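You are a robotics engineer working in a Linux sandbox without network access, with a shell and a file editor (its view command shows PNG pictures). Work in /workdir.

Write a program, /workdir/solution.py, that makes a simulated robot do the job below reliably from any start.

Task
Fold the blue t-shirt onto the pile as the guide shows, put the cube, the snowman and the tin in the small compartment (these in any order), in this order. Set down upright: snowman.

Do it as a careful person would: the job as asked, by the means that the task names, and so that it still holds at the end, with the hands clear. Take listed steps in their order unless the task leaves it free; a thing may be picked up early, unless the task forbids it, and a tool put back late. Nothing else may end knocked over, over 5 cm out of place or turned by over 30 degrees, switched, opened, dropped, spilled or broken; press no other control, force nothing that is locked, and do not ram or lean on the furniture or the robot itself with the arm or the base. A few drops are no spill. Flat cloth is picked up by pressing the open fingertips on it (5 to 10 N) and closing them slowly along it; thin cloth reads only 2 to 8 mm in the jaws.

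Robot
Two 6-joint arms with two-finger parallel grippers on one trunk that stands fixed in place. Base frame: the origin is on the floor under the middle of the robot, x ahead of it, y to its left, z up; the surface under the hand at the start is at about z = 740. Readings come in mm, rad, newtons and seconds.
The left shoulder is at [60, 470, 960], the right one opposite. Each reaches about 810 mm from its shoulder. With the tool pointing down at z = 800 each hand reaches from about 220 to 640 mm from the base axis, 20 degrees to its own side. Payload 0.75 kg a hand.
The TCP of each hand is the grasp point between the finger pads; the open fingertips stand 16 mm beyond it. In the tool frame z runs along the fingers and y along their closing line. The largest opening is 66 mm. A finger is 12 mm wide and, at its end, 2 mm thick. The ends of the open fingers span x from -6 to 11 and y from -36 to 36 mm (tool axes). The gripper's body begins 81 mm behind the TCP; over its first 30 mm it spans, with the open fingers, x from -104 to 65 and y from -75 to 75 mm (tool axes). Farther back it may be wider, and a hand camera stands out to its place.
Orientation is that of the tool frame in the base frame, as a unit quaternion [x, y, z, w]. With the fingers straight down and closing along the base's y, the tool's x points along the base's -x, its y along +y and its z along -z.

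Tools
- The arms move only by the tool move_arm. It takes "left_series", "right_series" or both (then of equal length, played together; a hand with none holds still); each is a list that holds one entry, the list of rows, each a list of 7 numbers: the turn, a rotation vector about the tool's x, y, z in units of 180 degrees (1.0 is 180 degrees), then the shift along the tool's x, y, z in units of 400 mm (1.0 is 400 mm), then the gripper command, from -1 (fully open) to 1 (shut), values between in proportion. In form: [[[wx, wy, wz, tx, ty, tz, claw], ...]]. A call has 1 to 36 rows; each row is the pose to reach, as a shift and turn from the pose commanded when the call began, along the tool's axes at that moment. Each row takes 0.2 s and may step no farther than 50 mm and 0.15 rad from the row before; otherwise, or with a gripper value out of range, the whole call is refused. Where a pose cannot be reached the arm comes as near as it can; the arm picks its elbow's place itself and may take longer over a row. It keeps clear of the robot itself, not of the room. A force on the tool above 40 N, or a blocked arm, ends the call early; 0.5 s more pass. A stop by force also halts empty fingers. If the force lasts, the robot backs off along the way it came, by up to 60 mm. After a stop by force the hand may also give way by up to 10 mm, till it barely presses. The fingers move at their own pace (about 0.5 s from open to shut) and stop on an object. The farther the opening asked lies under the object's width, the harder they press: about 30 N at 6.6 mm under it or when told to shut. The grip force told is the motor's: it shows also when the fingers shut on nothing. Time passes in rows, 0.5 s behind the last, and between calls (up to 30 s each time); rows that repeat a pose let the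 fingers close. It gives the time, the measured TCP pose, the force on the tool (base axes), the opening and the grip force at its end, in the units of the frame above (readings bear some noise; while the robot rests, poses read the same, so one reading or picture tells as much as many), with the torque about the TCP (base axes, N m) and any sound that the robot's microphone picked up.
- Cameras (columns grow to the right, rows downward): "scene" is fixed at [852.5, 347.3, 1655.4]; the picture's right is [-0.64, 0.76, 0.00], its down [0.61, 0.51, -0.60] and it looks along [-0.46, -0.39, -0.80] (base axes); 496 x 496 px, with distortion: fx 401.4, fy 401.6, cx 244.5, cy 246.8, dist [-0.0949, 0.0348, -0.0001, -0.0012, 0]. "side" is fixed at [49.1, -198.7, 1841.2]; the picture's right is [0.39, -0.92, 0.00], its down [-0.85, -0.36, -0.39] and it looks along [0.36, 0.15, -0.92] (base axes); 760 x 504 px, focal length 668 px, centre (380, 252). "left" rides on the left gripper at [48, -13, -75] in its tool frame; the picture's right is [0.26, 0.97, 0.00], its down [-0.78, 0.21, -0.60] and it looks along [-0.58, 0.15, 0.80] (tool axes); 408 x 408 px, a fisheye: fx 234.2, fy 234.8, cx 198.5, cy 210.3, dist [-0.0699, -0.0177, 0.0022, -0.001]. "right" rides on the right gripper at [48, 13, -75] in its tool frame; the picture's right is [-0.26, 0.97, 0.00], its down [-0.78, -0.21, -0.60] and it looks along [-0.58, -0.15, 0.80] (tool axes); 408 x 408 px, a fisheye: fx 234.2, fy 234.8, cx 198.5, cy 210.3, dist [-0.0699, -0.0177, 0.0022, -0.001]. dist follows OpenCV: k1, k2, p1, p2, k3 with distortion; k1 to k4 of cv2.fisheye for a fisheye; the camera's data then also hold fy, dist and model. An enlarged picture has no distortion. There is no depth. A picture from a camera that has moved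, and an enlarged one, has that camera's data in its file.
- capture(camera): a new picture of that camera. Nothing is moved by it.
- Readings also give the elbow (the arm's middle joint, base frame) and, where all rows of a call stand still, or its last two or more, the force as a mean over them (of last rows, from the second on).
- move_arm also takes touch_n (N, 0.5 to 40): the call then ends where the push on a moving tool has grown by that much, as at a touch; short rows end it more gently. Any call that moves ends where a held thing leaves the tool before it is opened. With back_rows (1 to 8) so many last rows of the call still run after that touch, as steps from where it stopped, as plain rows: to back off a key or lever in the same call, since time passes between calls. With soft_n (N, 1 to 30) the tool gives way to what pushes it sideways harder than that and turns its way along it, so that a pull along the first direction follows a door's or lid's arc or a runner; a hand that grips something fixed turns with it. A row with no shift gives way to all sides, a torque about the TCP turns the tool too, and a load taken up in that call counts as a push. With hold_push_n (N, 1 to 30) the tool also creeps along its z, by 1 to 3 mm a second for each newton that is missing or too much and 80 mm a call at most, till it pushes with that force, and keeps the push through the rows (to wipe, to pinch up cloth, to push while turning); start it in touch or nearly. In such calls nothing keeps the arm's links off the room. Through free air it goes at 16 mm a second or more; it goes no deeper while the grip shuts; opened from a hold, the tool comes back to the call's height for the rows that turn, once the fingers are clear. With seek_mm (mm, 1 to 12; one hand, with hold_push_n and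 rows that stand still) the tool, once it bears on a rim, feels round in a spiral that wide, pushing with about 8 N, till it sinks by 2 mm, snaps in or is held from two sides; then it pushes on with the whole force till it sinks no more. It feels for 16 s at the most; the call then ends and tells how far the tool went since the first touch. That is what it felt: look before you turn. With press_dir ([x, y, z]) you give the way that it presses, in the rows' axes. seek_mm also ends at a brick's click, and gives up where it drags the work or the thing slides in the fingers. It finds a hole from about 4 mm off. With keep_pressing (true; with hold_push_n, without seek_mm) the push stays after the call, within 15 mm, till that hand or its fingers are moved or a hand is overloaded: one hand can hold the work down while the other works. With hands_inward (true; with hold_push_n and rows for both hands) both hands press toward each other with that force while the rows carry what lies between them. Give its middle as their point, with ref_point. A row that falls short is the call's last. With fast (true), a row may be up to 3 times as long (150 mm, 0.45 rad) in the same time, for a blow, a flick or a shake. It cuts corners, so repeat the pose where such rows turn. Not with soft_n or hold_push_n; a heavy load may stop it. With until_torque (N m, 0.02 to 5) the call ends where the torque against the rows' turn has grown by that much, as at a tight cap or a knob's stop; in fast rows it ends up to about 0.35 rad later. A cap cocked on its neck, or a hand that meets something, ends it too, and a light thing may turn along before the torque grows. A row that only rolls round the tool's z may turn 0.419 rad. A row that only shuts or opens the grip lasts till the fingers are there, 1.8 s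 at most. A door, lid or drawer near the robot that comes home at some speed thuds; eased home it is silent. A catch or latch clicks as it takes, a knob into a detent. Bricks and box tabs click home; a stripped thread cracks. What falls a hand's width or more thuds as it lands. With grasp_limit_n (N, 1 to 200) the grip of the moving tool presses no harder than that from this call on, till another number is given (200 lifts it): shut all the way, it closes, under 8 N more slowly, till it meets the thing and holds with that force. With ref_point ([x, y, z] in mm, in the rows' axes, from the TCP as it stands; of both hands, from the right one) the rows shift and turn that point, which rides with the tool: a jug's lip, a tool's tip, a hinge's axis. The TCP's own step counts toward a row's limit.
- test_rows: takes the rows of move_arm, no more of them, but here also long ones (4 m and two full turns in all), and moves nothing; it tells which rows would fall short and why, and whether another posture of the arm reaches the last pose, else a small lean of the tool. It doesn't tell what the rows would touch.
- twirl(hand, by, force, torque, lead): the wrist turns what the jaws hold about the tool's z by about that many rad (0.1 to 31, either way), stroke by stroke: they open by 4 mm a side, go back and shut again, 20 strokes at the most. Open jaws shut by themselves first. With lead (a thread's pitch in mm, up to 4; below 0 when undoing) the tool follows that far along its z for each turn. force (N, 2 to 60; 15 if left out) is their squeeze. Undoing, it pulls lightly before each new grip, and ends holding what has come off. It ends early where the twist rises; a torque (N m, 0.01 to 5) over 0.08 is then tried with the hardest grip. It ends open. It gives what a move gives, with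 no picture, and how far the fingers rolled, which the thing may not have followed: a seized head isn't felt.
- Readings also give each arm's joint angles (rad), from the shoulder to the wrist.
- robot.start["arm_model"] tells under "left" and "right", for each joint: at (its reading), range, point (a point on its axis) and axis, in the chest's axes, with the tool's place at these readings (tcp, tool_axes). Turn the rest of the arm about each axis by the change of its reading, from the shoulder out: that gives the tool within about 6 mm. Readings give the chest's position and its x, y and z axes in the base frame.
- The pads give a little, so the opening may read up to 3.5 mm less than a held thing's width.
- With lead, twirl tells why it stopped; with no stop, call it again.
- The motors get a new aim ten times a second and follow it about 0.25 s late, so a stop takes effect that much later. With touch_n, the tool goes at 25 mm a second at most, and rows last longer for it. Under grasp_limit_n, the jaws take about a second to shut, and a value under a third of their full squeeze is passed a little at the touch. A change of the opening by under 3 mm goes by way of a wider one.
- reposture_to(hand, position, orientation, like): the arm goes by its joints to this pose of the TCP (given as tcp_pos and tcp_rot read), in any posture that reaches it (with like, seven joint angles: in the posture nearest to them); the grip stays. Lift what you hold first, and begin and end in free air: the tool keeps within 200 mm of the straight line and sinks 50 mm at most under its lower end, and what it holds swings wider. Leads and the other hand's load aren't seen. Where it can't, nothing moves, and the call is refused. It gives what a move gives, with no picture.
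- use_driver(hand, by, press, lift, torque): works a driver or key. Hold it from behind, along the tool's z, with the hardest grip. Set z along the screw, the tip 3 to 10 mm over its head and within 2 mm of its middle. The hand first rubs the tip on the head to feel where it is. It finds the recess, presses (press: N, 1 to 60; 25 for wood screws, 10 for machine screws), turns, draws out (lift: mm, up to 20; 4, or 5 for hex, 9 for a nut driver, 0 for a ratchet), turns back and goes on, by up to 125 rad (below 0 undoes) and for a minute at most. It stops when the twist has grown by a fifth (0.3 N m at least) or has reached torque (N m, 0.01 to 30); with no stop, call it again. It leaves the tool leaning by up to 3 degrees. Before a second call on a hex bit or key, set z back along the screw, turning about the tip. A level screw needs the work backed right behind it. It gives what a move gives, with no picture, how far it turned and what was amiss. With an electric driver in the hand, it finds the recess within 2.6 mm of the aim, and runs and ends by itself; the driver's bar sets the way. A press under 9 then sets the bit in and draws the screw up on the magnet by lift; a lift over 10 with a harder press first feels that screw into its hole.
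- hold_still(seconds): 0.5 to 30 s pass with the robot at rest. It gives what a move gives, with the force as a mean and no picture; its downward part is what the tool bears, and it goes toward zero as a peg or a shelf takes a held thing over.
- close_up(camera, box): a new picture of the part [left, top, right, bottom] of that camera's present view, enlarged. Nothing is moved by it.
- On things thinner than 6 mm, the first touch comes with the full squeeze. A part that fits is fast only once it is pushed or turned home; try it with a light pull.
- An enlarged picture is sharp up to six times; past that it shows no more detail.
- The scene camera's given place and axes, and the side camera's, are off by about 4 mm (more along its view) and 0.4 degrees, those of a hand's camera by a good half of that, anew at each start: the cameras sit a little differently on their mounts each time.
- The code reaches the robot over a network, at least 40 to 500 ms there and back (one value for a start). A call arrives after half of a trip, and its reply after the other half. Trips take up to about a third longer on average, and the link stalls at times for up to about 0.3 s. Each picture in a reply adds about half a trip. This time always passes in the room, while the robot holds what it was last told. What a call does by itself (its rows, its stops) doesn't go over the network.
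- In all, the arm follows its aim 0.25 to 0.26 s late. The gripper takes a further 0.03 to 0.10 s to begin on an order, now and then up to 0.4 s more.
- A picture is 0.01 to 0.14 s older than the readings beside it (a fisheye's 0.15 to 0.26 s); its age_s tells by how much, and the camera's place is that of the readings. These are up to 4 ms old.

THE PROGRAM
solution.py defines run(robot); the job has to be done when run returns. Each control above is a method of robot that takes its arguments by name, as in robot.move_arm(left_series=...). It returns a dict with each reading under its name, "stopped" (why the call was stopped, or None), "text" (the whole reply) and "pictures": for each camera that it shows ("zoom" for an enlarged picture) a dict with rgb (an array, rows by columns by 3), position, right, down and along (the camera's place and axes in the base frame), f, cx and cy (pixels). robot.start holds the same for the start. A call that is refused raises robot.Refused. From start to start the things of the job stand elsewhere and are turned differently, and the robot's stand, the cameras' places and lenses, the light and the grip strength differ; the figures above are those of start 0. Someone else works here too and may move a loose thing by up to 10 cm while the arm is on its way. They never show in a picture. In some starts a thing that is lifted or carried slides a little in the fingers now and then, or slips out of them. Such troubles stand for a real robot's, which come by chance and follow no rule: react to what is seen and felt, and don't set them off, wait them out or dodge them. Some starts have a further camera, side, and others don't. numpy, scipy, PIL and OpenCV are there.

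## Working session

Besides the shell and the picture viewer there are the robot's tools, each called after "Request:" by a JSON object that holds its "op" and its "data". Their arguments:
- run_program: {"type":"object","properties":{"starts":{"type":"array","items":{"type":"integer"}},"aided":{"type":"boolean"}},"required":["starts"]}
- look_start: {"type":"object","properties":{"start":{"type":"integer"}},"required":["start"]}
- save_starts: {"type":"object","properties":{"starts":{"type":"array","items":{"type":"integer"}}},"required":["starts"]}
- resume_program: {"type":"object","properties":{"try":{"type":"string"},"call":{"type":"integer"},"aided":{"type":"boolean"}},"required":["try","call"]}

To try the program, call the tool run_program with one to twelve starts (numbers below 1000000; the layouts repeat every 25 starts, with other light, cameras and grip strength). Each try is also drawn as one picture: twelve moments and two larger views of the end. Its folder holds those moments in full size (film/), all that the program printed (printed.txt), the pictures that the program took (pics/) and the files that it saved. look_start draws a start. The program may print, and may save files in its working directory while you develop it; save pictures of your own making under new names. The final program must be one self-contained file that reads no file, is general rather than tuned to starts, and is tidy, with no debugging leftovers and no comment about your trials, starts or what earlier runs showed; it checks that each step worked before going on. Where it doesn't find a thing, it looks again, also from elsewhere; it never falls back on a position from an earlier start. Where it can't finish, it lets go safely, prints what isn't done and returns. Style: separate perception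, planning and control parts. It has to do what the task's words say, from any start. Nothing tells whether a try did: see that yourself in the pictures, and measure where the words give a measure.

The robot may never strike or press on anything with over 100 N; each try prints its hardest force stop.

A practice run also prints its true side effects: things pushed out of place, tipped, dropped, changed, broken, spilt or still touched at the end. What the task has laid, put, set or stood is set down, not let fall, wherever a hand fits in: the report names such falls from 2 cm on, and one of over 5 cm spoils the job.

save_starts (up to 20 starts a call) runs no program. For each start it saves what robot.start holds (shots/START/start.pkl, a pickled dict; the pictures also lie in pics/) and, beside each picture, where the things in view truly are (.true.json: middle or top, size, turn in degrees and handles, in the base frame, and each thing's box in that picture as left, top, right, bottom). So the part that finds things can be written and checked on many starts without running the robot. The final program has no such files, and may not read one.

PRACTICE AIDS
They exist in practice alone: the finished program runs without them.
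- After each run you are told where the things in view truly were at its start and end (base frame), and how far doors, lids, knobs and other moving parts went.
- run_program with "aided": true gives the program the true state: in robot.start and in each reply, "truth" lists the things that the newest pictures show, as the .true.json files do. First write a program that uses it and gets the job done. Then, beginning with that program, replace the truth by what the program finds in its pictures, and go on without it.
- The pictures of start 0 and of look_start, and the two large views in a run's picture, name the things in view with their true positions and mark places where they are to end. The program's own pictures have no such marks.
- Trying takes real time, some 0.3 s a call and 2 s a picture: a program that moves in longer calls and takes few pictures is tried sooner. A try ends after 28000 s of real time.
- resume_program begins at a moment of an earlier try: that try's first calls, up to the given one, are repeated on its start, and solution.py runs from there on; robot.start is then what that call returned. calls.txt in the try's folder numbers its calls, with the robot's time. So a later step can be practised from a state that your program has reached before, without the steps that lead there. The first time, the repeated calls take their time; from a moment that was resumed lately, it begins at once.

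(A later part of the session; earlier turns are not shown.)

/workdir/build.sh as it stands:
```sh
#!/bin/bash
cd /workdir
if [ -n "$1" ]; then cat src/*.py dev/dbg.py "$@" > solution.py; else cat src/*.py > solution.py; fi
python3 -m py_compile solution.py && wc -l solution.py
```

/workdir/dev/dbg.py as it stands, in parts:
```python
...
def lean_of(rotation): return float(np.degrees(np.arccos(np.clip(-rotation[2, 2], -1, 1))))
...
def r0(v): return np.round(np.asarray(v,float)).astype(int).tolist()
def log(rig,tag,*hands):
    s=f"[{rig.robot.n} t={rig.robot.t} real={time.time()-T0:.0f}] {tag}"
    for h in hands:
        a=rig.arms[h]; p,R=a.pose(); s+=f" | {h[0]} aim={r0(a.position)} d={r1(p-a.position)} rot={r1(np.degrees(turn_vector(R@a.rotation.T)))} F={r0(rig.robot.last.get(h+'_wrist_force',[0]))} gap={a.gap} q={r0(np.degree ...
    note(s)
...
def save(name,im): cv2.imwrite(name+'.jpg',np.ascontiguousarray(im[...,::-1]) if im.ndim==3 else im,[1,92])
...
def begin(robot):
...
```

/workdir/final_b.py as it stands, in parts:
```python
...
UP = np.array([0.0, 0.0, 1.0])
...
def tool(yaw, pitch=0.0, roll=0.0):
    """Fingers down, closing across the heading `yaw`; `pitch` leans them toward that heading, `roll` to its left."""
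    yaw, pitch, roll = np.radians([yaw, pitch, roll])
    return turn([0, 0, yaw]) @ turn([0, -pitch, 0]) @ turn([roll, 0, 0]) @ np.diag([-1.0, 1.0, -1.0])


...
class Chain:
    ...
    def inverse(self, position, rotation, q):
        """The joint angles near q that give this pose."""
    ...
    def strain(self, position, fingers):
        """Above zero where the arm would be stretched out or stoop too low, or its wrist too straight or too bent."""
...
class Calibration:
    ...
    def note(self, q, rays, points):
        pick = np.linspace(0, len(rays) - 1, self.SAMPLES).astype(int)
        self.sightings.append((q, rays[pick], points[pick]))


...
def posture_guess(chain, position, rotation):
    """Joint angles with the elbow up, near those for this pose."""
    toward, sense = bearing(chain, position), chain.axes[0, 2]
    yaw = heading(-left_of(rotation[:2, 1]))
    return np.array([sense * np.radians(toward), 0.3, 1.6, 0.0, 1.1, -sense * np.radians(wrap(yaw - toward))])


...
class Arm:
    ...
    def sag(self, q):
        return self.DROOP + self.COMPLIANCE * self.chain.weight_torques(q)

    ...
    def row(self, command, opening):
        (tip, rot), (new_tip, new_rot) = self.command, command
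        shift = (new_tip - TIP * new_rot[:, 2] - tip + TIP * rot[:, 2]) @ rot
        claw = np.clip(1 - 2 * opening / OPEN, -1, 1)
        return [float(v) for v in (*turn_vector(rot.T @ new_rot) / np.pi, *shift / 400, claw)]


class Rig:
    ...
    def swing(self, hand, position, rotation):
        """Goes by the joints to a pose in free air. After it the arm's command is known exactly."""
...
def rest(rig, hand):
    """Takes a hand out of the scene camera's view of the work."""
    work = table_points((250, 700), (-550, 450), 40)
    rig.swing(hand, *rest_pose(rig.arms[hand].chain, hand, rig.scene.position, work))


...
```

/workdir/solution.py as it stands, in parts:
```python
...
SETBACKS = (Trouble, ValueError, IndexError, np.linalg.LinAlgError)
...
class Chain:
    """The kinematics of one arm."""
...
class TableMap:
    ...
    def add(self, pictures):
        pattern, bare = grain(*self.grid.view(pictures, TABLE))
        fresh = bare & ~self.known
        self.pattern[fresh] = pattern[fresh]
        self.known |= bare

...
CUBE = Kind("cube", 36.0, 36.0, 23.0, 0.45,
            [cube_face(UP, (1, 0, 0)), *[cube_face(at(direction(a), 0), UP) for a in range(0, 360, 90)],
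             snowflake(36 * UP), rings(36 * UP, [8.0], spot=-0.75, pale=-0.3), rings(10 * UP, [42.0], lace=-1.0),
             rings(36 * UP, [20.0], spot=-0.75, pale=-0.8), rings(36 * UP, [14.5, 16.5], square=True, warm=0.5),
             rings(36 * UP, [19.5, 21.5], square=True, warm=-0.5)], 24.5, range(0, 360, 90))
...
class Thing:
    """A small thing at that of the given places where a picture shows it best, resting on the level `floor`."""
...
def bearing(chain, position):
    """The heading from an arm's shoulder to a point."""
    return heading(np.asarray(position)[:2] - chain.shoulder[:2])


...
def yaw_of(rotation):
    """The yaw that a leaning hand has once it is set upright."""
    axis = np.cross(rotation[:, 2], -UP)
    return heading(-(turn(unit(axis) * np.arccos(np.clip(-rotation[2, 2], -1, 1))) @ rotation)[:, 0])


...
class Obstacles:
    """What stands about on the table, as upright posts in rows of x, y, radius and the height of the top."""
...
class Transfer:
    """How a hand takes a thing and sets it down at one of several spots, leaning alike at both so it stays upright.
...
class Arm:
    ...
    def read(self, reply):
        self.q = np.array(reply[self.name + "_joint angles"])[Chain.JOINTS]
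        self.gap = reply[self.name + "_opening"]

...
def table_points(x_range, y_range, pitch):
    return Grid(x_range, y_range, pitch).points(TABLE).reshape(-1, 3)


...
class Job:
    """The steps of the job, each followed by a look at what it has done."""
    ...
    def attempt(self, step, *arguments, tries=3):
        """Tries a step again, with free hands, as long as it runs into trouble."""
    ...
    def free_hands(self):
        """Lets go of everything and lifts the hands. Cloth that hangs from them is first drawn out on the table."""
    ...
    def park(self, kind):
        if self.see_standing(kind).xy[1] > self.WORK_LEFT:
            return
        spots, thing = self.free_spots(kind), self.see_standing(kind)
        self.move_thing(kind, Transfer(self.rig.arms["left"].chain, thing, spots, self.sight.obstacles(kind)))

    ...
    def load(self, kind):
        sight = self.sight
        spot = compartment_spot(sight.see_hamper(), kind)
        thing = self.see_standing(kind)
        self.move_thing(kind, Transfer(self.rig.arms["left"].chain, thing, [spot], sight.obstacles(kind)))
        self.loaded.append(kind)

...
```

```bash
cd /workdir && python dev/v52.py 032 163 164 165 166 167 168 169 170 171 172 | tail -30; cat dev/v52.py | head -30; python - <<'E'
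import numpy as np
D={163:((407,-429),(498,-418),(410,-424),-78),164:((496,-504),(587,-497),(503,-501),-79),165:((409,-383),(497,-399),(412,-381),-96),166:((422,-413),(506,-412),(426,-409),-78),167:((401,-410),(489,-408),(410,-414),-82),168:((384,-456),(462,-493),(391,-452),-111),169:((369,-340),(453,-359),(375,-343),-96),170:((479,-411),(569,-425),(482,-404),-92),171:((465,-352),(539,-310),(472,-348),-69),172:((414,-426),(497,-412),(414,-425),-74)}
for k,(m,n,t,a) in D.items():
    a=np.radians(a+90); A=np.array([[np.cos(a),np.sin(a)],[-np.sin(a),np.cos(a)]])
    print(k,'middle',np.round(A@(np.array(m)-t)),'neck',np.round(A@(np.array(n)-t)))
E
```

```text
import sys; sys.path.insert(0,'dev')
from v50 import *
tiles=[]
for s in sys.argv[2:]:
    run=f'runs/{sys.argv[1]}_start{s}'; G=groups(run)
    calls=[l.split() for l in open(run+'/calls.txt')]
    for i,g in enumerate(G):
        if len(g)==4 and i+1<len(G) and len(G[i+1])==1 and i>3:
            j=json.load(open(G[i+1][0][2][:-3]+'json'))
            if j['position'][2]>1080 and len(G[i-1])==1 and json.load(open(G[i-1][0][2][:-3]+'json'))['position'][1]<0 and g[0][1]>380:
                for k,z in ((i-1,776),(i+1,796)):
                    jj=json.load(open(G[k][0][2][:-3]+'json'))
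                    if k==i-1: 
                        p=np.array(jj['position']); 
                    t=top([G[k][0][2]],z,(240,560),(-400,-80),1.3) 
                    t=np.clip(t*(200/max(np.percentile(t,85),1)),0,255).astype('u1')
                    cv2.putText(t,f'{s} c{G[k][0][0]}',(2,14),0,0.5,(255,0,0),1)
                    if k==i+1: tiles.append(t)
Image.fromarray(sheet(tiles,6)).save('/tmp/piles.png')
163 middle [-4. -4.] neck [ 87. -12.]
164 middle [-7. -2.] neck [ 83. -12.]
165 middle [-3. -2.] neck [86. -9.]
166 middle [-5. -3.] neck [ 78. -20.]
167 middle [-8.  5.] neck [79. -5.]
168 middle [-5. -6.] neck [ 81. -13.]
169 middle [-6.  2.] neck [79. -8.]
170 middle [-3. -7.] neck [ 88. -18.]
171 middle [-8. -1.] neck [76. 11.]
172 middle [-0. -1.] neck [ 83. -10.]
```

```bash
cd /workdir && for d in runs/02[2-9]_start131; do echo $d $(wc -l < $d/calls.txt) $(grep -c test_rows $d/calls.txt); done; f=$(grep -l test_rows runs/*/calls.txt | tail -1); echo $f; d=$(dirname $f); ls $d | head; cat $d/log.txt | cut -c1-330 | head -70; tail -40 $d/solution.py
```

```text
runs/022_start131 540 0
runs/023_start131 115 0
runs/024_start131 63 50
runs/025_start131 6 0
runs/026_start131 393 0
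runs/027_start131 126 0
runs/028_start131 251 0
runs/029_start131 241 0
runs/024_start131/calls.txt
calls.txt
film
film.png
log.txt
pics
printed.txt
solution.py
-106 25 0
    75,758: row 1: the arm would meet the robot's body; short by 91.0 mm and 0.0 rad; no clear posture reaches the last po
    75,800: row 1: the arm would meet the robot's body; short by 72.0 mm and 0.0 rad; no clear posture reaches the last po
    30,758: row 1: the arm would meet the robot's body; short by 93.0 mm and 0.0 rad; no clear posture reaches the last po
    130,758: row 1: the arm would meet the robot's body; short by 91.0 mm and 0.0 rad; no clear posture reaches the last po
    130,1060: every row is in reach
-106 35 0
    75,758: row 1: the arm would meet the robot's body; short by 89.0 mm and 0.0 rad; no clear posture reaches the last po
    75,800: row 1: the arm would meet the robot's body; short by 72.0 mm and 0.0 rad; no clear posture reaches the last po
    30,758: row 1: the arm would meet the robot's body; short by 92.0 mm and 0.0 rad; no clear posture reaches the last po
    130,758: row 1: the arm would meet the robot's body; short by 89.0 mm and 0.0 rad; no clear posture reaches the last po
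    130,1060: every row is in reach
-106 35 -15
    75,758: row 1: the arm would meet the robot's body; short by 78.0 mm and 0.0 rad; no clear posture reaches the last po
    75,800: row 1: the arm would meet the robot's body; short by 67.0 mm and 0.0 rad; no clear posture reaches the last po
    30,758: row 1: the arm would meet the robot's body; short by 82.0 mm and 0.0 rad; no clear posture reaches the last po
    130,758: row 1: the arm would meet the robot's body; short by 79.0 mm and 0.0 rad; no clear posture reaches the last po
    130,1060: every row is in reach
-106 10 0
    75,758: row 1: the arm would meet the robot's body; short by 92.0 mm and 0.0 rad; no clear posture reaches the last po
    75,800: row 1: the arm would meet the robot's body; short by 72.0 mm and 0.0 rad; no clear posture reaches the last po
    30,758: row 1: the arm would meet the robot's body; short by 94.0 mm and 0.0 rad; no clear posture reaches the last po
    130,758: row 1: the arm would meet the robot's body; short by 92.0 mm and 0.0 rad; no clear posture reaches the last po
    130,1060: every row is in reach
-90 25 0
    75,758: row 1: the arm would meet the robot's body; short by 97.0 mm and 0.0 rad; no clear posture reaches the last po
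    75,800: row 1: the arm would meet the robot's body; short by 74.0 mm and 0.0 rad; no clear posture reaches the last po
    30,758: row 1: the arm would meet the robot's body; short by 100.0 mm and 0.0 rad; no clear posture reaches the last p
    130,758: row 1: the arm would meet the robot's body; short by 97.0 mm and 0.0 rad; no clear posture reaches the last po
    130,1060: every row is in reach
-70 25 0
    75,758: row 1: the arm would meet the robot's body; short by 100.0 mm and 0.0 rad; no clear posture reaches the last p
    75,800: row 1: the arm would meet the robot's body; short by 75.0 mm and 0.0 rad; no clear posture reaches the last po
    30,758: row 1: the arm would meet the robot's body; short by 104.0 mm and 0.0 rad; no clear posture reaches the last p
    130,758: row 1: the arm would meet the robot's body; short by 100.0 mm and 0.0 rad; no clear posture reaches the last p
    130,1060: every row is in reach
-125 25 0
    75,758: row 1: the arm would meet the robot's body; short by 83.0 mm and 0.0 rad; no clear posture reaches the last po
    75,800: row 1: the arm would meet the robot's body; short by 68.0 mm and 0.0 rad; no clear posture reaches the last po
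    30,758: row 1: the arm would meet the robot's body; short by 88.0 mm and 0.0 rad; no clear posture reaches the last po
    130,758: row 1: the arm would meet the robot's body; short by 83.0 mm and 0.0 rad; no clear posture reaches the last po
    130,1060: every row is in reach
0 0 0
    75,758: row 1: the arm would meet the robot's body; short by 59.0 mm and 0.0 rad; no clear posture reaches the last po
    75,800: row 1: the arm would meet the robot's body; short by 47.0 mm and 0.0 rad; no clear posture reaches the last po
    30,758: row 1: the arm would meet the robot's body; short by 62.0 mm and 0.0 rad; no clear posture reaches the last po
    130,758: row 1: the arm would meet the robot's body; short by 59.0 mm and 0.0 rad; no clear posture reaches the last po
    130,1060: every row is in reach
-45 0 0
    75,758: row 1: the arm would meet the robot's body; short by 89.0 mm and 0.0 rad; no clear posture reaches the last po
    75,800: row 1: the arm would meet the robot's body; short by 70.0 mm and 0.0 rad; no clear posture reaches the last po
    30,758: row 1: the arm would meet the robot's body; short by 92.0 mm and 0.0 rad; no clear posture reaches the last po
    130,758: row 1: the arm would meet the robot's body; short by 89.0 mm and 0.0 rad; no clear posture reaches the last po
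    130,1060: every row is in reach
-72 20 0
    75,758: row 1: the arm would meet the robot's body; short by 99.0 mm and 0.0 rad; no clear posture reaches the last po
    75,800: row 1: the arm would meet the robot's body; short by 75.0 mm and 0.0 rad; no clear posture reaches the last po
    30,758: row 1: the arm would meet the robot's body; short by 102.0 mm and 0.0 rad; no clear posture reaches the last p
    130,758: row 1: the arm would meet the robot's body; short by 99.0 mm and 0.0 rad; no clear posture reaches the last po
    130,1060: every row is in reach
every row is in reach
None
time_s: 30.2
left_tcp_pos: [271.0, 81.5, 870.2]
left_tcp_rot: [0.776, 0.591, -0.173, 0.134]
left_wrist_force: [-3.3, 3.3, 0.8]
left_ft_torque: [-0.08, 0.01, 0.06]
left_opening: 66.1
left_grasp_force: 0.1
left_joint angles: [0.92, 0.295, 0.0, 1.916, 0.538, 0.724, -1.293]
    S['tops']=S.get('tops',0)+1; name=f"top{S['tops']-1}"; flat_view(name,z); log(sight.rig,f"{name} look{S['k']} area={len(s.points)} "+truth_shirt(sight.rig))
hook(Sight,'see_shirt',shirt_seen)
hook(Sight,'__init__',lambda r,s,rig: note('edge',s.edge,'near',r0(s.near),'guide',r0([*rig.guide.origin,rig.guide.angle]),'offset',r0(rig.arms['left'].calibration.x[9:12])))
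def tr(rig,name):
    t=rig.robot.things.get(name); return t and (r0(t['centre']),t.get('yaw'),t.get('tilt'))
hook(Sight,'see_hamper',lambda H,s,*a,**k: log(s.rig,f"hamper look{S['k']} {r0([*H.origin,H.angle])} c={H.contrast:.2f} true={tr(s.rig,'brown gift hamper')}"))
hook(Sight,'best_sighting',lambda t,s,kind,p,c,r,*a,**k: t.score>0.3 and note(f"  {kind.name} look{S['k']} r={r:.0f} {r0([*t.xy,t.angle])} s={t.score:.2f} true={tr(s.rig,kind.name)}"))
hook(G,'pinch',lambda r,rig,grips,*a,**k: log(rig,'pinch '+' '.join(f"yaw{yaw_of(g.rotation):.0f}/lean{lean_of(g.rotation):.0f}" for g in grips.values()),*grips))
hook(G,'stretch',lambda r,rig,*a: log(rig,f'stretch {r:.0f}'))
hook(G,'pick_up',lambda r,rig,p: log(rig,f'picked {p.thing.kind.name}','left'),lambda rig,p: note(f"plan {p.thing.kind.name} cost={p.cost:.0f} lean={lean_of(p.take[1]):.0f} yaw={yaw_of(p.take[1]):.0f}->{yaw_of(p.put[1]):.0f} goal={r0(p.goal)}"))
hook(G,'set_down',lambda r,rig,p: log(rig,'set'))
hook(G,'slide_hamper',lambda r,rig,H,poses: log(rig,f'slid {r0(poses[-1])}'))
hook(G,'trailing_corner',lambda r,s,side: note('trailing',r0(r[0]),r[1]))
def dragged(s,job,hand,twist): S['drags']=S.get('drags',0)+1; flat_view(f"drag{S['drags']-1}",745)
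hook(Job,'drag_out',dragged)
hook(Shirt,'square_end',lambda r,s,*a: note('hem',r and (r0([*s.frame.origin,s.frame.angle,s.width,s.length]),[len(s.sleeve(i)) for i in (1,-1)],s.print_shows)))
for n_ in ('hand_over','lay_by_corner','lay_by_sleeves','lay_by_shoulders','fold','see_packet','park','load','turn_hamper','move_hamper','free_hands'): hook(Job,n_,before=(lambda n_: lambda job,*a: log(job.rig,n_))(n_))
hook(Job,'way_to_spread',lambda r,*a: note('way:',r[0],*[h[0] for h in r[2]]))
hook(Job,'fold_in',before=lambda job,s,hand,g,plan: note('fold_in',hand,plan.__name__,'hem side',r0((SIDE[hand]*s.v[s.u<70]).max())))
hook(Job,'see_packet',lambda p,job,f: note('packet',r0([np.ptp(p.u),np.ptp(p.v)])))
hook(G,'collar_grips',lambda r,s: note('strip',[r0(np.diff(s.across(u)))[0] for u in (10,40,80,120,160,200,240,280)],r0(s.length)))
hook(Rig,'play')
def main(robot,body):
    rig=begin(robot); job=Job(rig)
    try: body(job)
    except Exception: note(traceback.format_exc())
    log(rig,'end')
def body(job):
    rig=job.rig; rest(rig,'right'); arm=rig.arms['left']
    for yaw,pitch,roll in ((-106,25,0),(-106,35,0),(-106,35,-15),(-106,10,0),(-90,25,0),(-70,25,0),(-125,25,0),(0,0,0),(-45,0,0),(-72,20,0)):
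        R=tool(yaw,pitch,roll); rig.swing('left',np.array([340.,100,900]),R); out=[]
        for y,z in ((75,758),(75,800),(30,758),(130,758),(130,1060)):
            tip,rot=arm.command; p=np.array([150.,y,z]); r=rig.robot.test_rows(left_series=[[arm.row((p,rot),66)]])
            m=re.search(r'\((row.*)\)',r['text']); out.append(f"{y},{z}: "+(m.group(1) if m else r['text'])[:110])
        note(yaw,pitch,roll); [note('   ',o) for o in out]
    note(r['text'])
    R=tool(-106,25); rig.swing('left',np.array([300.,75,850]),R); tip,rot=arm.command
    rows=[arm.row((tip+(-d,0,0),rot),66) for d in (30,60,90,120,90,60,30)]
    r=rig.robot.move_arm(left_series=[rows]); note(r['stopped']); note(r['text']); note(tip,arm.chain.forward(np.array(r['left_joint angles'])[Chain.JOINTS])[0])
def run(robot): main(robot,body)
```

```bash
cd /workdir && cp shots/173/start.pkl cache/start173.pkl && cat > dev/p_far.py <<'E'
def run(robot):
    rig=begin(robot); rest(rig,'right'); arm=rig.arms['left']
    for pitch in (45,50,55,60):
        R=tool(-35,pitch); p0=np.array([715,88,763.])+8*R[:,2]
        rig.swing('left',p0-90*R[:,2]+60*UP,R)
        for back in (40,32,24,16,8,0):
            p=p0-back*R[:,2]; q=arm.chain.inverse(p,R,posture_guess(arm.chain,p,R))
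            r=rig.robot.test_rows(left_series=[[arm.row((p,R),66)]])
            note(pitch,back,np.round(q,2),'strain',round(float(arm.chain.strain(p,R[:,2])),1),r['text'][:150].replace('\n',' '))
    note('sag',arm.sag(q))
E
./build.sh dev/p_far.py; head -5 runs/032_start173/calls.txt
```

```text
2659 solution.py
1 1.6 s reposture_to
2 3.4 s reposture_to
3 3.4 s close_up
4 3.5 s close_up
5 3.6 s close_up
```

Request:
{"op": "resume_program", "data": {"try": "032_start173", "call": 2, "aided": true}}

```text
start 173: the program ran to its end; ended at 13 s after 30 calls; force stops 0; side effects: none; picture: runs/034_start173/film.png
truly, at the start (base frame, mm): blue baby t-shirt middle [462.0, -92.0, 760.0], its own corners (two of the hem, then the upper outer ends) [[414.0, -82.0, 741.0], [446.0, -78.0, 742.0], [394.0, -78.0, 743.0], [505.0, -137.0, 741.0]], the middle of its top edge [452.0, -23.0, 742.0], 28% lying open; cube middle [621.0, 65.0, 758.0], turned 58.0 degrees; small compartment top [619.0, -377.0, 744.0], turned -87.0 degrees; snowman middle [470.0, 228.0, 771.0], turned -61.0 degrees; tin middle [542.0, 105.0, 752.0], turned 13.0 degrees; folded teal baby t-shirt middle [458.0, -391.0, 774.0], turned -85.0 degrees; folded red baby t-shirt middle [467.0, -385.0, 754.0], turned -88.0 degrees; brown gift hamper middle [505.0, -383.0, 752.0], turned -87.0 degrees
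truly, at the end (base frame, mm): blue baby t-shirt middle [462.0, -92.0, 760.0], its own corners (two of the hem, then the upper outer ends) [[414.0, -82.0, 741.0], [446.0, -78.0, 742.0], [394.0, -78.0, 743.0], [505.0, -137.0, 741.0]], the middle of its top edge [452.0, -23.0, 742.0], 28% lying open; cube middle [621.0, 65.0, 758.0], turned 58.0 degrees; small compartment top [619.0, -377.0, 744.0], turned -87.0 degrees; snowman middle [470.0, 228.0, 771.0], turned -61.0 degrees; tin middle [542.0, 105.0, 752.0], turned 13.0 degrees; folded teal baby t-shirt middle [458.0, -391.0, 774.0], turned -85.0 degrees; folded red baby t-shirt middle [467.0, -385.0, 754.0], turned -88.0 degrees; brown gift hamper middle [505.0, -383.0, 752.0], turned -87.0 degrees; folding guide middle [884.0, -72.0, 873.0], turned -97.0 degrees
```

```bash
cd /workdir && cp final_b.py solution.py; d=$(ls -d runs/*_start173 | tail -1); echo $d; cat $d/log.txt; cat $d/printed.txt | tail
```

```text
runs/034_start173
45 40 [ 0.5   1.15  0.73  0.16  0.49 -0.22] strain 8.4 every row is in reach
45 32 [ 0.5   1.19  0.65  0.15  0.52 -0.21] strain 15.6 every row is in reach
45 24 [ 0.51  1.25  0.56  0.14  0.55 -0.2 ] strain 24.1 left hand would fall short: row 1 (row 1: joint 2 at its end (1 is at the shoulder); short by 4.0 mm and 0.0 rad; no clear posture reaches the last po
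45 16 [ 0.51  1.33  0.42  0.13  0.61 -0.18] strain 35.5 left hand would fall short: row 1 (row 1: joint 2 at its end (1 is at the shoulder); short by 16.0 mm and 0.0 rad; no clear posture reaches the last p
45 8 [ 0.51  1.51  0.08  0.1   0.78 -0.15] strain 54.2 left hand would fall short: row 1 (row 1: joint 2 at its end (1 is at the shoulder); short by 28.0 mm and 0.017 rad; no clear posture reaches the last
45 0 [ 0.51  1.41  0.29  0.11  0.66 -0.16] strain 55.5 left hand would fall short: row 1 (row 1: joint 2 at its end (1 is at the shoulder); short by 38.0 mm and 0.017 rad; no clear posture reaches the last
50 40 [ 0.5   1.1   0.88  0.29  0.3  -0.35] strain 1.7 every row is in reach
50 32 [ 0.5   1.14  0.82  0.26  0.32 -0.32] strain 7.7 every row is in reach
50 24 [ 0.5   1.19  0.74  0.24  0.35 -0.3 ] strain 14.4 every row is in reach
50 16 [ 0.5   1.24  0.66  0.22  0.39 -0.27] strain 22.1 every row is in reach
50 8 [ 0.51  1.3   0.55  0.19  0.43 -0.25] strain 31.3 left hand would fall short: row 1 (row 1: joint 2 at its end (1 is at the shoulder); short by 13.0 mm and 0.0 rad; no clear posture reaches the last p
50 0 [ 0.51  1.38  0.39  0.17  0.5  -0.21] strain 44.5 left hand would fall short: row 1 (row 1: joint 2 at its end (1 is at the shoulder); short by 24.0 mm and 0.0 rad; another posture of the arm reaches 
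55 40 [ 0.5   1.08  0.99  0.68  0.15 -0.74] strain 5.1 every row is in reach
55 32 [ 0.5   1.12  0.93  0.58  0.17 -0.64] strain 4.2 every row is in reach
55 24 [ 0.5   1.16  0.86  0.5   0.19 -0.55] strain 10.1 every row is in reach
55 16 [ 0.5   1.2   0.78  0.43  0.22 -0.48] strain 16.7 every row is in reach
55 8 [ 0.5   1.25  0.7   0.36  0.25 -0.42] strain 24.1 left hand would fall short: row 1 (row 1: joint 2 at its end (1 is at the shoulder); short by 5.0 mm and 0.0 rad; no clear posture reaches the last po
55 0 [ 0.5   1.31  0.59  0.31  0.29 -0.35] strain 32.9 left hand would fall short: row 1 (row 1: joint 2 at its end (1 is at the shoulder); short by 16.0 mm and 0.0 rad; no clear posture reaches the last p
60 40 [ 0.5   1.08  1.07  2.    0.11 -2.06] strain 14.8 every row is in reach
60 32 [ 0.5   1.11  1.01  1.78  0.1  -1.84] strain 13.3 every row is in reach
60 24 [ 0.5   1.15  0.94  1.51  0.1  -1.56] strain 11.7 every row is in reach
60 16 [ 0.5   1.19  0.87  1.21  0.1  -1.26] strain 14.9 every row is in reach
60 8 [ 0.5   1.23  0.79  0.93  0.12 -0.98] strain 21.5 every row is in reach
60 0 [ 0.5   1.28  0.7   0.7   0.15 -0.75] strain 29.0 left hand would fall short: row 1 (row 1: joint 2 at its end (1 is at the shoulder); short by 12.0 mm and 0.0 rad; no clear posture reaches the last p
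sag [ 0.          0.025442    0.01282795 -0.0025741   0.01187025  0.        ]
```

```bash
cd /workdir && f=$(grep -l "^class Transfer" src/*.py) && python - "$f" <<'E'
import sys
f=sys.argv[1]; s=open(f).read()
def sub(a,b):
    global s
    assert s.count(a)==1,a
    s=s.replace(a,b)
sub('''    the head of a fallen thing and turns it up by so many degrees on the way.
    """

    PAST_WAIST, LEAST_PITCH, MOST_PITCH = 8.0, -42, 54
''','''    the head of a fallen thing and turns it up by so many degrees on the way. A cube whose middle is out of reach is
    held nearer to its edge. A hold is where the fingertips are, from the thing's waist and in the tool's axes.
    """

    HOLD, EDGE_HOLDS = (0.0, 0.0, 8.0), ((2.0, 0.0, 0.0), (3.0, 0.0, -10.0))
    LEAST_PITCH, MOST_PITCH, EDGE_PITCH, MOST_STRAIN = -42, 54, 55, 18.0
''')
sub('''        yaws, plans = np.add(thing.angle, [180] if swing else thing.kind.yaws), []
        for pitch in range(max(self.LEAST_PITCH + swing, 0), self.MOST_PITCH + 1, 5):
''','''        self.plan(spots, self.HOLD, self.MOST_PITCH)
        for hold in self.EDGE_HOLDS:
            if thing.kind is CUBE and chain.strain(self.take[0], self.take[1][:, 2]) > self.MOST_STRAIN:
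                self.plan(spots, hold, self.EDGE_PITCH)

    def plan(self, spots, hold, most_pitch):
        self.hold, thing, swing = hold, self.thing, self.swing
        yaws, plans = np.add(thing.angle, [180] if swing else thing.kind.yaws), []
        for pitch in range(max(self.LEAST_PITCH + swing, 0), most_pitch + 1, 5):
''')
sub("self.goal = self.put[0] - self.PAST_WAIST * self.put[1][:, 2] - thing.kind.waist * UP","self.goal = self.put[0] - self.put[1] @ hold - thing.kind.waist * UP")
sub("position = waist + self.PAST_WAIST * rotation[:, 2]","position = waist + rotation @ self.hold")
open(f,'w').write(s)
E
grep -n PAST_WAIST src/*.py; ./build.sh; cat > /tmp/t173c.py <<'E'
import sys,pickle,types
sys.path.insert(0,'/workdir')
import solution as N, final_b as O
import numpy as np
st=pickle.load(open('shots/173/start.pkl','rb'))
g=pickle.load(open('/tmp/g173.pkl','rb'))
def plan(M,kind,xy,ang):
    ch=M.Chain(st['arm_model']['left'],np.array(st['chest position']))
    t=M.Thing.__new__(M.Thing); t.kind=getattr(M,kind); t.xy=np.array(xy,float); t.angle=ang; t.floor=M.TABLE; t.fallen=False
    spots=[(p,[M.bearing(ch,p)+w for w in (-45,0,45)]) for p in M.table_points((400,601),(480,571),60)]
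    P=M.Transfer(ch,t,spots,M.Obstacles(g)); return P,ch
for xy,ang in (((715,88),55),((715,88),30),((700,88),55),((680,88),55),((650,70),10),((621,65),58)):
    P,ch=plan(N,'CUBE',xy,ang)
    print(xy,ang,P.hold,round(P.cost),'strain',round(float(ch.strain(P.take[0],P.take[1][:,2])),1),'tip',np.round(P.take[0]),'lean',round(np.degrees(np.arccos(-P.take[1][2,2]))),'yaw',round(N.yaw_of(P.take[1])),'goal',np.round(P.goal),'put strain',round(float(ch.strain(P.put[0],P.put[1][:,2])),1))
rng=np.random.default_rng(0); worst=0
for i in range(18):
    k=('CUBE','TIN','SNOWMAN')[i%3]; xy=(rng.uniform(280,640),rng.uniform(-20,300)); a=rng.uniform(-90,90)
    A,_=plan(N,k,xy,a); B,_=plan(O,k,xy,a)
    worst=max(worst,*[np.abs(x-y).max() for x,y in zip((*A.take,*A.put,A.goal),(*B.take,*B.put,B.goal))])
print('largest change to ordinary plans',worst)
E
python /tmp/t173c.py
cat > dev/p_far.py <<'E'
def run(robot):
    rig=begin(robot); job=Job(rig)
    try:
        job.attempt(job.survey,tries=2); log(rig,'surveyed')
        for n in range(3):
            try:
                job.park(CUBE); log(rig,'parked','left'); note(r0(job.sight.things[CUBE].xy)); break
            except SETBACKS as e:
                log(rig,f'setback {e}','left'); job.free_hands()
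    except Exception: note(traceback.format_exc())
_pick=pick_up
def pick_up(rig,plan,still):
    note('plan',plan.hold,r0(plan.thing.xy),r0(plan.take[0]),lean_of(plan.take[1]),r0(plan.goal)); _pick(rig,plan,still); log(rig,'picked','left')
E
./build.sh dev/p_far.py
```

```text
2604 solution.py
(715, 88) 55 (3.0, 0.0, -10.0) 397 strain 14.5 tip [707.  94. 766.] lean 55 yaw -35 goal [601. 571. 740.] put strain -15.2
(715, 88) 30 (3.0, 0.0, -10.0) 1155 strain 52.7 tip [710.  96. 768.] lean 45 yaw -60 goal [601. 571. 740.] put strain -20.5
(700, 88) 55 (2.0, 0.0, 0.0) 367 strain 13.1 tip [699.  89. 761.] lean 55 yaw -35 goal [601. 571. 740.] put strain -14.4
(680, 88) 55 (0.0, 0.0, 8.0) 304 strain 10.0 tip [685.  84. 758.] lean 50 yaw -35 goal [601. 571. 740.] put strain -16.6
(650, 70) 10 (3.0, 0.0, -10.0) 818 strain 35.5 tip [640.  68. 766.] lean 55 yaw 10 goal [601. 571. 740.] put strain -15.2
(621, 65) 58 (0.0, 0.0, 8.0) 37 strain -5.1 tip [625.  62. 757.] lean 40 yaw -32 goal [601. 571. 740.] put strain -22.1
largest change to ordinary plans 0
2671 solution.py
```

Request:
{"op": "resume_program", "data": {"try": "032_start173", "call": 180, "aided": false}}

```text
start 173: the program ran to its end; ended at 431 s after 132 calls; force stops 0; side effects: none; picture: runs/035_start173/film.png
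truly, at the start (base frame, mm): blue baby t-shirt middle [462.0, -92.0, 760.0], its own corners (two of the hem, then the upper outer ends) [[414.0, -82.0, 741.0], [446.0, -78.0, 742.0], [394.0, -78.0, 743.0], [505.0, -137.0, 741.0]], the middle of its top edge [452.0, -23.0, 742.0], 28% lying open; cube middle [621.0, 65.0, 758.0], turned 58.0 degrees; small compartment top [619.0, -377.0, 744.0], turned -87.0 degrees; snowman middle [470.0, 228.0, 771.0], turned -61.0 degrees; tin middle [542.0, 105.0, 752.0], turned 13.0 degrees; folded teal baby t-shirt middle [458.0, -391.0, 774.0], turned -85.0 degrees; folded red baby t-shirt middle [467.0, -385.0, 754.0], turned -88.0 degrees; brown gift hamper middle [505.0, -383.0, 752.0], turned -87.0 degrees
truly, at the end (base frame, mm): blue baby t-shirt middle [462.0, -92.0, 760.0], its own corners (two of the hem, then the upper outer ends) [[414.0, -82.0, 741.0], [446.0, -78.0, 742.0], [394.0, -78.0, 743.0], [505.0, -137.0, 741.0]], the middle of its top edge [452.0, -23.0, 742.0], 28% lying open; cube middle [543.0, 478.0, 758.0], turned 45.0 degrees; small compartment top [619.0, -377.0, 744.0], turned -87.0 degrees; snowman middle [478.0, 391.0, 771.0], turned -41.0 degrees; tin middle [597.0, 389.0, 752.0], turned 34.0 degrees; folded teal baby t-shirt middle [458.0, -391.0, 774.0], turned -85.0 degrees; folded red baby t-shirt middle [467.0, -385.0, 754.0], turned -88.0 degrees; brown gift hamper middle [505.0, -383.0, 752.0], turned -87.0 degrees
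```

```bash
cd /workdir && ./build.sh; d=$(ls -d runs/*_start173 | tail -1); echo $d; cat $d/log.txt | cut -c1-260; cat $d/printed.txt | tail
```

```text
2604 solution.py
runs/035_start173
[99 t=381.1 real=337] surveyed
plan (3.0, 0.0, -10.0) [718, 92] [710, 97, 766] 54.99999999999999 [541, 481, 740]
[111 t=396.3 real=356] setback the cube is no longer in its place | l aim=[674, 120, 796] d=[-1.2, 0.9, -2.9] rot=[1.1, 0.3, 0.1] F=[-3, 1, 2] gap=62.7 q=[29, 54, 69, 49, 3, -54]
plan (3.0, 0.0, -10.0) [718, 92] [710, 97, 766] 54.99999999999999 [541, 481, 740]
[125 t=416.7 real=381] picked | l aim=[710, 97, 766] d=[-0.8, -0.8, -0.6] rot=[0.2, 0.1, -0.5] F=[-6, 3, 4] gap=35.0 q=[29, 68, 48, 21, 10, -25]
[132 t=431.0 real=398] parked | l aim=[581, 482, 895] d=[-1.9, 0.2, 3.0] rot=[0.4, -0.0, 0.4] F=[-8, 0, -2] gap=65.6 q=[-1, 40, 58, -1, 87, 1]
[545, 480]
```

```bash
cd /workdir && python dev/v52.py 032 162 163 164 165 166 167 168 169 170 171 172; python dev/v50.py 032 162; ls -la /tmp/piles.png /tmp/seq162.png; grep -n "class StackedShirt\|def faults" -A28 solution.py | sed -n 1,90p; grep -n -i "stop\|force" runs/032_start166/calls.txt | head
```

```text
162 32
-rw-r--r-- 1 agent agent  772045 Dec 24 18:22 /tmp/piles.png
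-rw-r--r-- 1 agent agent 1594727 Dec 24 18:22 /tmp/seq162.png
746:    def faults(self, pile, tolerance):
747-        """What keeps it from lying neatly on a pile with this frame. Its outline shows a little wider than it is."""
748-        overhangs = self.overhangs(pile)
749-        checks = {"it reaches past the pile's edge": overhangs.max() > tolerance,
750-                  "it falls short of the pile's edge": overhangs.min() < -tolerance,
751-                  "it is not of the pile's size": np.abs(overhangs[:2] + overhangs[2:] - (0, 5)).max() > tolerance,
752-                  "it lies askew": abs(wrap(self.frame.angle - pile.angle)) > 8,
753-                  "it is not square": len(self.points) < 0.8 * self.length * self.width}
754-        return [fault for fault, found in checks.items() if found]
755-
756-
757-def top_garment(pile, pictures, z, colour):
758-    """What covers the middle of the pile with this colour, or None."""
759-    grid = Grid.around(pile.origin, 150)
760-    points = grid.where(filled(largest(footprint(grid, [pictures], z, colour))))
761-    return Folded(points, pile.angle) if (np.abs(pile.local(points)) < 60).all(1).sum() > 2500 else None
762-
763-
764-# ======================================================================================================================
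765-# Perception: the table's edge, the guide and the small things
766-# ======================================================================================================================
767-
768-def table_edge(pictures):
769-    """The x of the table's near edge: where, toward the robot, the light first falls off across a whole row."""
770-    grid, drops = Grid((165, 400), (-200, 200)), []
771-    for picture in pictures:
772-        image, seen = grid.view([picture], TABLE)
773-        light = np.log(image[..., 0] + 5.0)
774-        drops.append(np.where(seen[:-5] & seen[5:], light[:-5] - light[5:], np.nan))
```

View /tmp/piles.png

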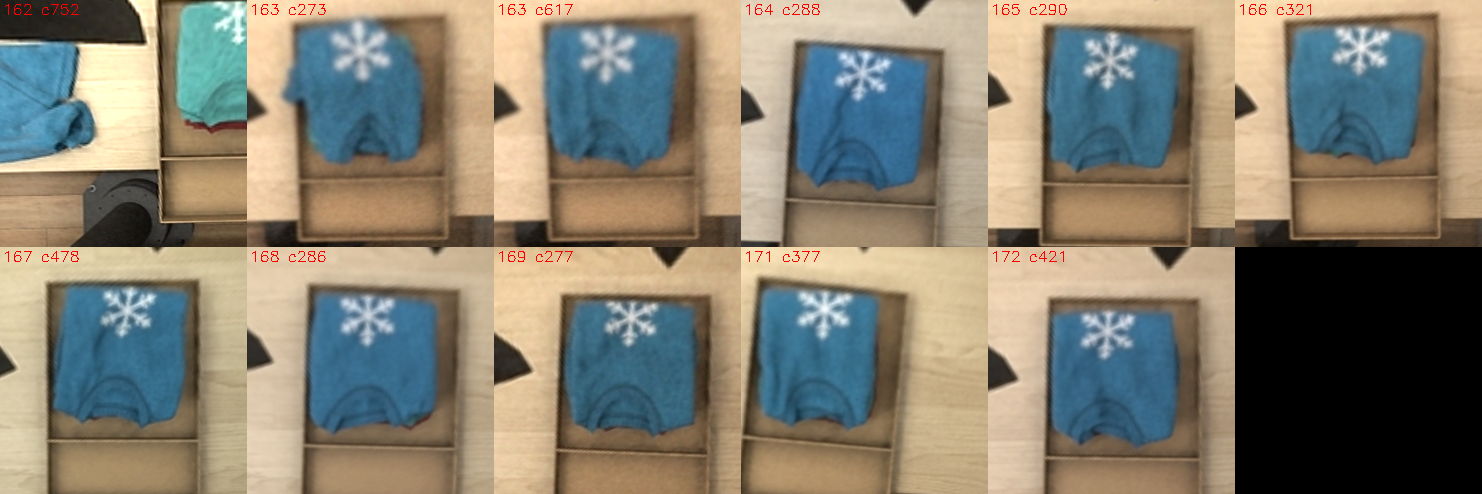

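View /tmp/seq162.png

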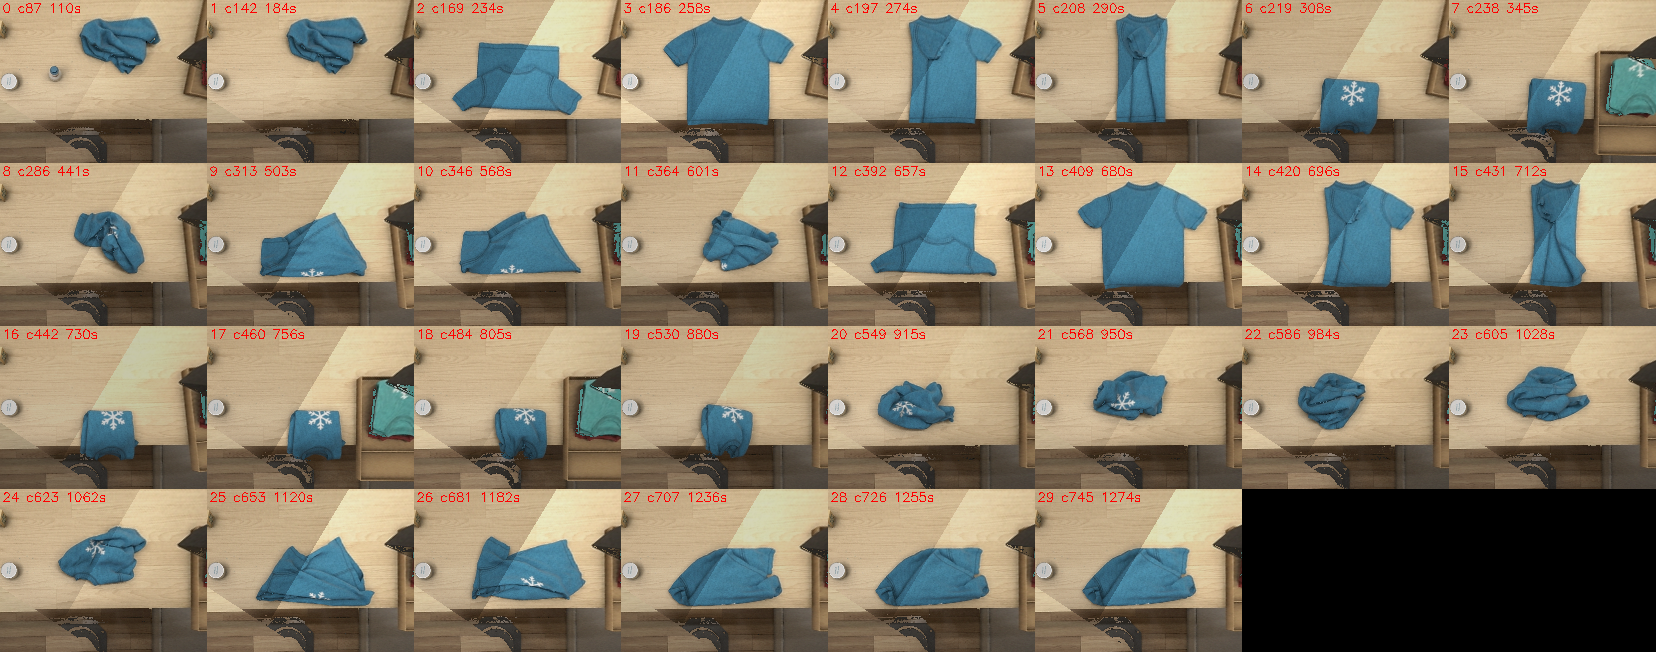

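```bash
cd /workdir && sed -n '236,287p;458,490p' runs/032_start162/calls.txt | awk '{printf "%s:%s:%s  ",$1,$2,$4} END{print ""}'; grep -n "^class Carry" -A62 solution.py; grep -n "^def pinch" -A45 solution.py; python - <<'E'
from PIL import Image, ImageDraw
import glob,os
fs=[f for f in sorted(glob.glob('runs/032_start162/pics/*.png')) if 236<=int(os.path.basename(f)[:3])<=280 or 458<=int(os.path.basename(f)[:3])<=492]
W=Image.new('RGB',(270*6,270*((len(fs)+5)//6)))
for i,f in enumerate(fs):
    im=Image.open(f).convert('RGB').resize((270,270)); ImageDraw.Draw(im).text((3,3),os.path.basename(f),fill='red'); W.paste(im,(270*(i%6),270*(i//6)))
W.save('/tmp/m162.png')
E
```

```text
236:344.0:move_arm  237:345.1:hold_still  238:345.1:close_up  239:345.2:close_up  240:345.3:close_up  241:345.4:close_up  242:348.5:move_arm  243:349.7:move_arm  244:352.2:move_arm  245:360.2:move_arm  246:363.9:move_arm  247:366.5:move_arm  248:369.7:move_arm  249:371.8:move_arm  250:379.6:move_arm  251:383.1:move_arm  252:384.9:move_arm  253:385.9:hold_still  254:386.0:close_up  255:388.5:move_arm  256:390.4:move_arm  257:391.5:hold_still  258:391.5:close_up  259:393.0:move_arm  260:394.0:hold_still  261:394.1:close_up  262:395.7:move_arm  263:396.8:hold_still  264:396.8:close_up  265:399.1:move_arm  266:400.1:hold_still  267:400.2:close_up  268:404.0:move_arm  269:405.3:move_arm  270:407.8:move_arm  271:410.6:move_arm  272:412.9:move_arm  273:415.8:move_arm  274:416.9:hold_still  275:416.9:close_up  276:419.9:move_arm  277:421.1:move_arm  278:424.7:move_arm  279:431.2:move_arm  280:433.1:move_arm  281:435.7:move_arm  282:436.8:hold_still  283:436.8:close_up  284:440.2:move_arm  285:441.2:hold_still  286:441.3:close_up  287:441.3:close_up  458:755.0:move_arm  459:756.0:hold_still  460:756.1:close_up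  461:756.2:close_up  462:756.2:close_up  463:756.3:close_up  464:759.6:move_arm  465:761.0:move_arm  466:763.4:move_arm  467:766.0:move_arm  468:766.9:move_arm  469:768.1:move_arm  470:770.6:move_arm  471:778.7:move_arm  472:779.6:move_arm  473:780.3:move_arm  474:781.1:move_arm  475:781.9:move_arm  476:782.9:hold_still  477:783.7:move_arm  478:791.1:move_arm  479:798.4:move_arm  480:800.3:move_arm  481:803.1:move_arm  482:803.9:reposture_to  483:805.0:hold_still  484:805.0:close_up  485:805.1:close_up  486:805.2:close_up  487:805.2:close_up  488:808.1:move_arm  489:809.3:move_arm  490:811.6:move_arm  
1327:class Carry:
1328-    """Takes the folded shirt up by its sides at the collar's end, and lays it on the pile from the fold on.
1329-
1330-    The packet's frame runs from the collar to the fold, the pile's from its middle to the collar. The fingers reach in
1331-    past the hem's sides, which lay at the two points `hem` and may have slid to the left as the collar came over.
1332-    """
1333-
1334-    SCOOP, STEEP, FOLD_AT, BOTH_HALVES, PAST_HEM = 30.0, 75.0, -86.0, 4.8, 23.0
1335-
1336-    def __init__(self, packet, hem, table_edge):
1337-        self.frame = frame = packet.frame
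1338-        self.fold = np.mean([packet.u[side * packet.v > 40].max() for side in (1, -1)]) - 2
1339-        u = max(np.nanmean([packet.along(v)[0] for v in (-60, 60)]) + 24, frame.local(hem)[:, 0].mean() - 8,
1340-                frame.local((table_edge + 18, frame.origin[1]))[0])
1341-        self.reach, self.grips = self.fold - u, {}
1342-        sides = np.array([packet.across(u + shift) for shift in (-4, 0, 4)])
1343-        if np.isnan(sides).any():
1344-            raise Trouble("the folded t-shirt has no straight sides")
1345-        edges = np.median(sides, 0)
1346-        right, left = np.maximum((edges - np.sort(frame.local(hem)[:, 1])) * (-1, 1), 0)
1347-        for hand, edge, hidden in zip(("right", "left"), edges, (right + 0.4 * left, left)):
1348-            bite = np.clip(hidden + self.PAST_HEM, 27, 48)
1349-            self.grips[hand] = Grip.on_edge(frame.world(u, edge), -SIDE[hand] * frame.across, bite, 8, slack=0,
1350-                                            scoop=self.SCOOP, yaw=frame.angle)
1351-        self.opening = max(grip.opening for grip in self.grips.values())
1352-
1353-    def step(self, arm, position, slope, spin):
1354-        """The hand turns with the cloth's slope, and by `spin` about the vertical."""
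1355-        side, angle = SIDE[arm.name], self.frame.angle + spin
1356-        slant = np.radians(self.SCOOP + 18 * np.sin(np.radians(slope))) * at(direction(angle + 90 - side * 90), 0)
1357-        return reachable(arm.chain, position, turn(-slant) @ tool(angle + 0.8 * side * slope), speed=140)
1358-
1359-    def steps(self, arms, pile):
1360-        spin, level, ways = wrap(pile.angle - self.frame.angle - 180), Hamper.PILE_TOP, {}
1361-        run, rise = self.reach * direction(self.STEEP)
1362-        for hand, grip in self.grips.items():
1363-            arm, way = arms[hand], []
1364-            v = self.frame.local(grip.end)[1]
1365-            for slope in np.linspace(0, self.STEEP, 8)[1:]:
1366-                u, z = np.array([self.reach, self.reach - 2]) * direction(slope)
1367-                way.append(self.step(arm, at(self.frame.world(self.fold - u, v), TABLE + 5 + z), slope, 0))
1368-            high = level + rise + 22
1369-            ends = at(self.frame.world(self.fold - run, v), high), at(pile.world(self.FOLD_AT + 8, -v), high)
1370-            for share in np.r_[(1 - np.cos(np.linspace(0, np.pi, 15))) / 2, 1, 1, 1]:
1371-                way.append(self.step(arm, ends[0] + share * (ends[1] - ends[0]), self.STEEP, share * spin))
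1372-            for slope in np.linspace(self.STEEP, 0, 8):
1373-                u, z = np.array([self.reach, self.reach - 6]) * direction(slope)
1374-                position = at(pile.world(self.FOLD_AT + u - 18 * (slope / self.STEEP) ** 2, -v), level + 8 + z)
1375-                way.append(self.step(arm, position, slope, spin))
1376-            ways[hand] = way
1377-        return kept_apart(arms, ways)
1378-
1379-
1380-def take_back_grip(shirt, pile):
1381-    """The middle of that part of the shirt which lies on the pile."""
1382-    points = shirt.points[(np.abs(pile.local(shirt.points)) < 60).all(1)]
1383-    middle = points[np.linalg.norm(points - points.mean(0), axis=1).argmin()]
1384-    return Grip(middle, pile.angle + 90, 50, 45, Hamper.PILE_TOP + 4)
1385-
1386-
1387-def pat_steps(arm, pile):
1388-    """The open fingertips press the shirt flat on the pile, at one place after another."""
1389-    steps = []
1779:def pinch(rig, grips, hover=25.0, tries=1):
1780-    """Takes hold of cloth: the open fingertips press on it and close slowly. A hand that gets none bites deeper."""
1781-    if any(grip.rotation is None for grip in grips.values()):
1782-        orient_grips(rig.arms, grips, rig.guide)
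1783-    rig.travel(**{hand: Step(at(grip.point, grip.z + hover + 45), grip.rotation, grip.opening)
1784-                  for hand, grip in grips.items()})
1785-    rig.move(**{hand: Step(at(grip.point, grip.z + hover), speed=150) for hand, grip in grips.items()})
1786-    rig.trim(*grips)
1787-    steps = {}
1788-    for hand, grip in grips.items():
1789-        low = grip.z + 8 * abs(grip.rotation[2, 0])
1790-        steps[hand] = [Step(at(grip.point, low + grip.opening / 2 * abs(grip.rotation[2, 1])), speed=80),
1791-                       Step(press=PINCH_PRESS, seconds=0.4),
1792-                       Step(at(grip.end + 4 * unit(grip.end - grip.point), low), None, 0, PINCH_PRESS, seconds=1.0)]
1793-    try:
1794-        rig.move(False, **steps)
1795-    except Halted:
1796-        for grip in grips.values():
1797-            grip.z += 4
1798-    for hand in grips:
1799-        arm = rig.arms[hand]
1800-        arm.trim, arm.least_gap = np.zeros(6), CLOTH_GAP if FIRM_CLOTH_GAP < arm.gap < 12 else None
1801-    empty = {hand: grip.deeper() for hand, grip in grips.items() if not rig.arms[hand].least_gap}
1802-    if empty:
1803-        let_go(rig, {hand: 45 * UP for hand in empty})
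1804-        if tries == 1:
1805-            raise Trouble("the fingers got no cloth")
1806-        pinch(rig, empty, hover, tries - 1)
1807-
1808-
1809-def take_over(rig, ways):
1810-    """Hands that hold cloth follow lists of Steps. If they are stopped, they let go; two hands first go back."""
1811-    try:
1812-        rig.move(**ways)
1813-    except Halted:
1814-        if len(ways) > 1:
1815-            passed = np.argmin([norm(step.position - rig.arms["left"].position) for step in ways["left"]])
1816-            rig.move(**{hand: way[passed::-1] for hand, way in ways.items()})
1817-        let_go(rig, {hand: 70 * UP for hand in ways})
1818-        raise
1819-
1820-
1821-def let_go(rig, shifts, opening=30.0):
1822-    """Opens hands and takes each away by its shift."""
1823-    steps = {}
1824-    for hand, shift in shifts.items():
```

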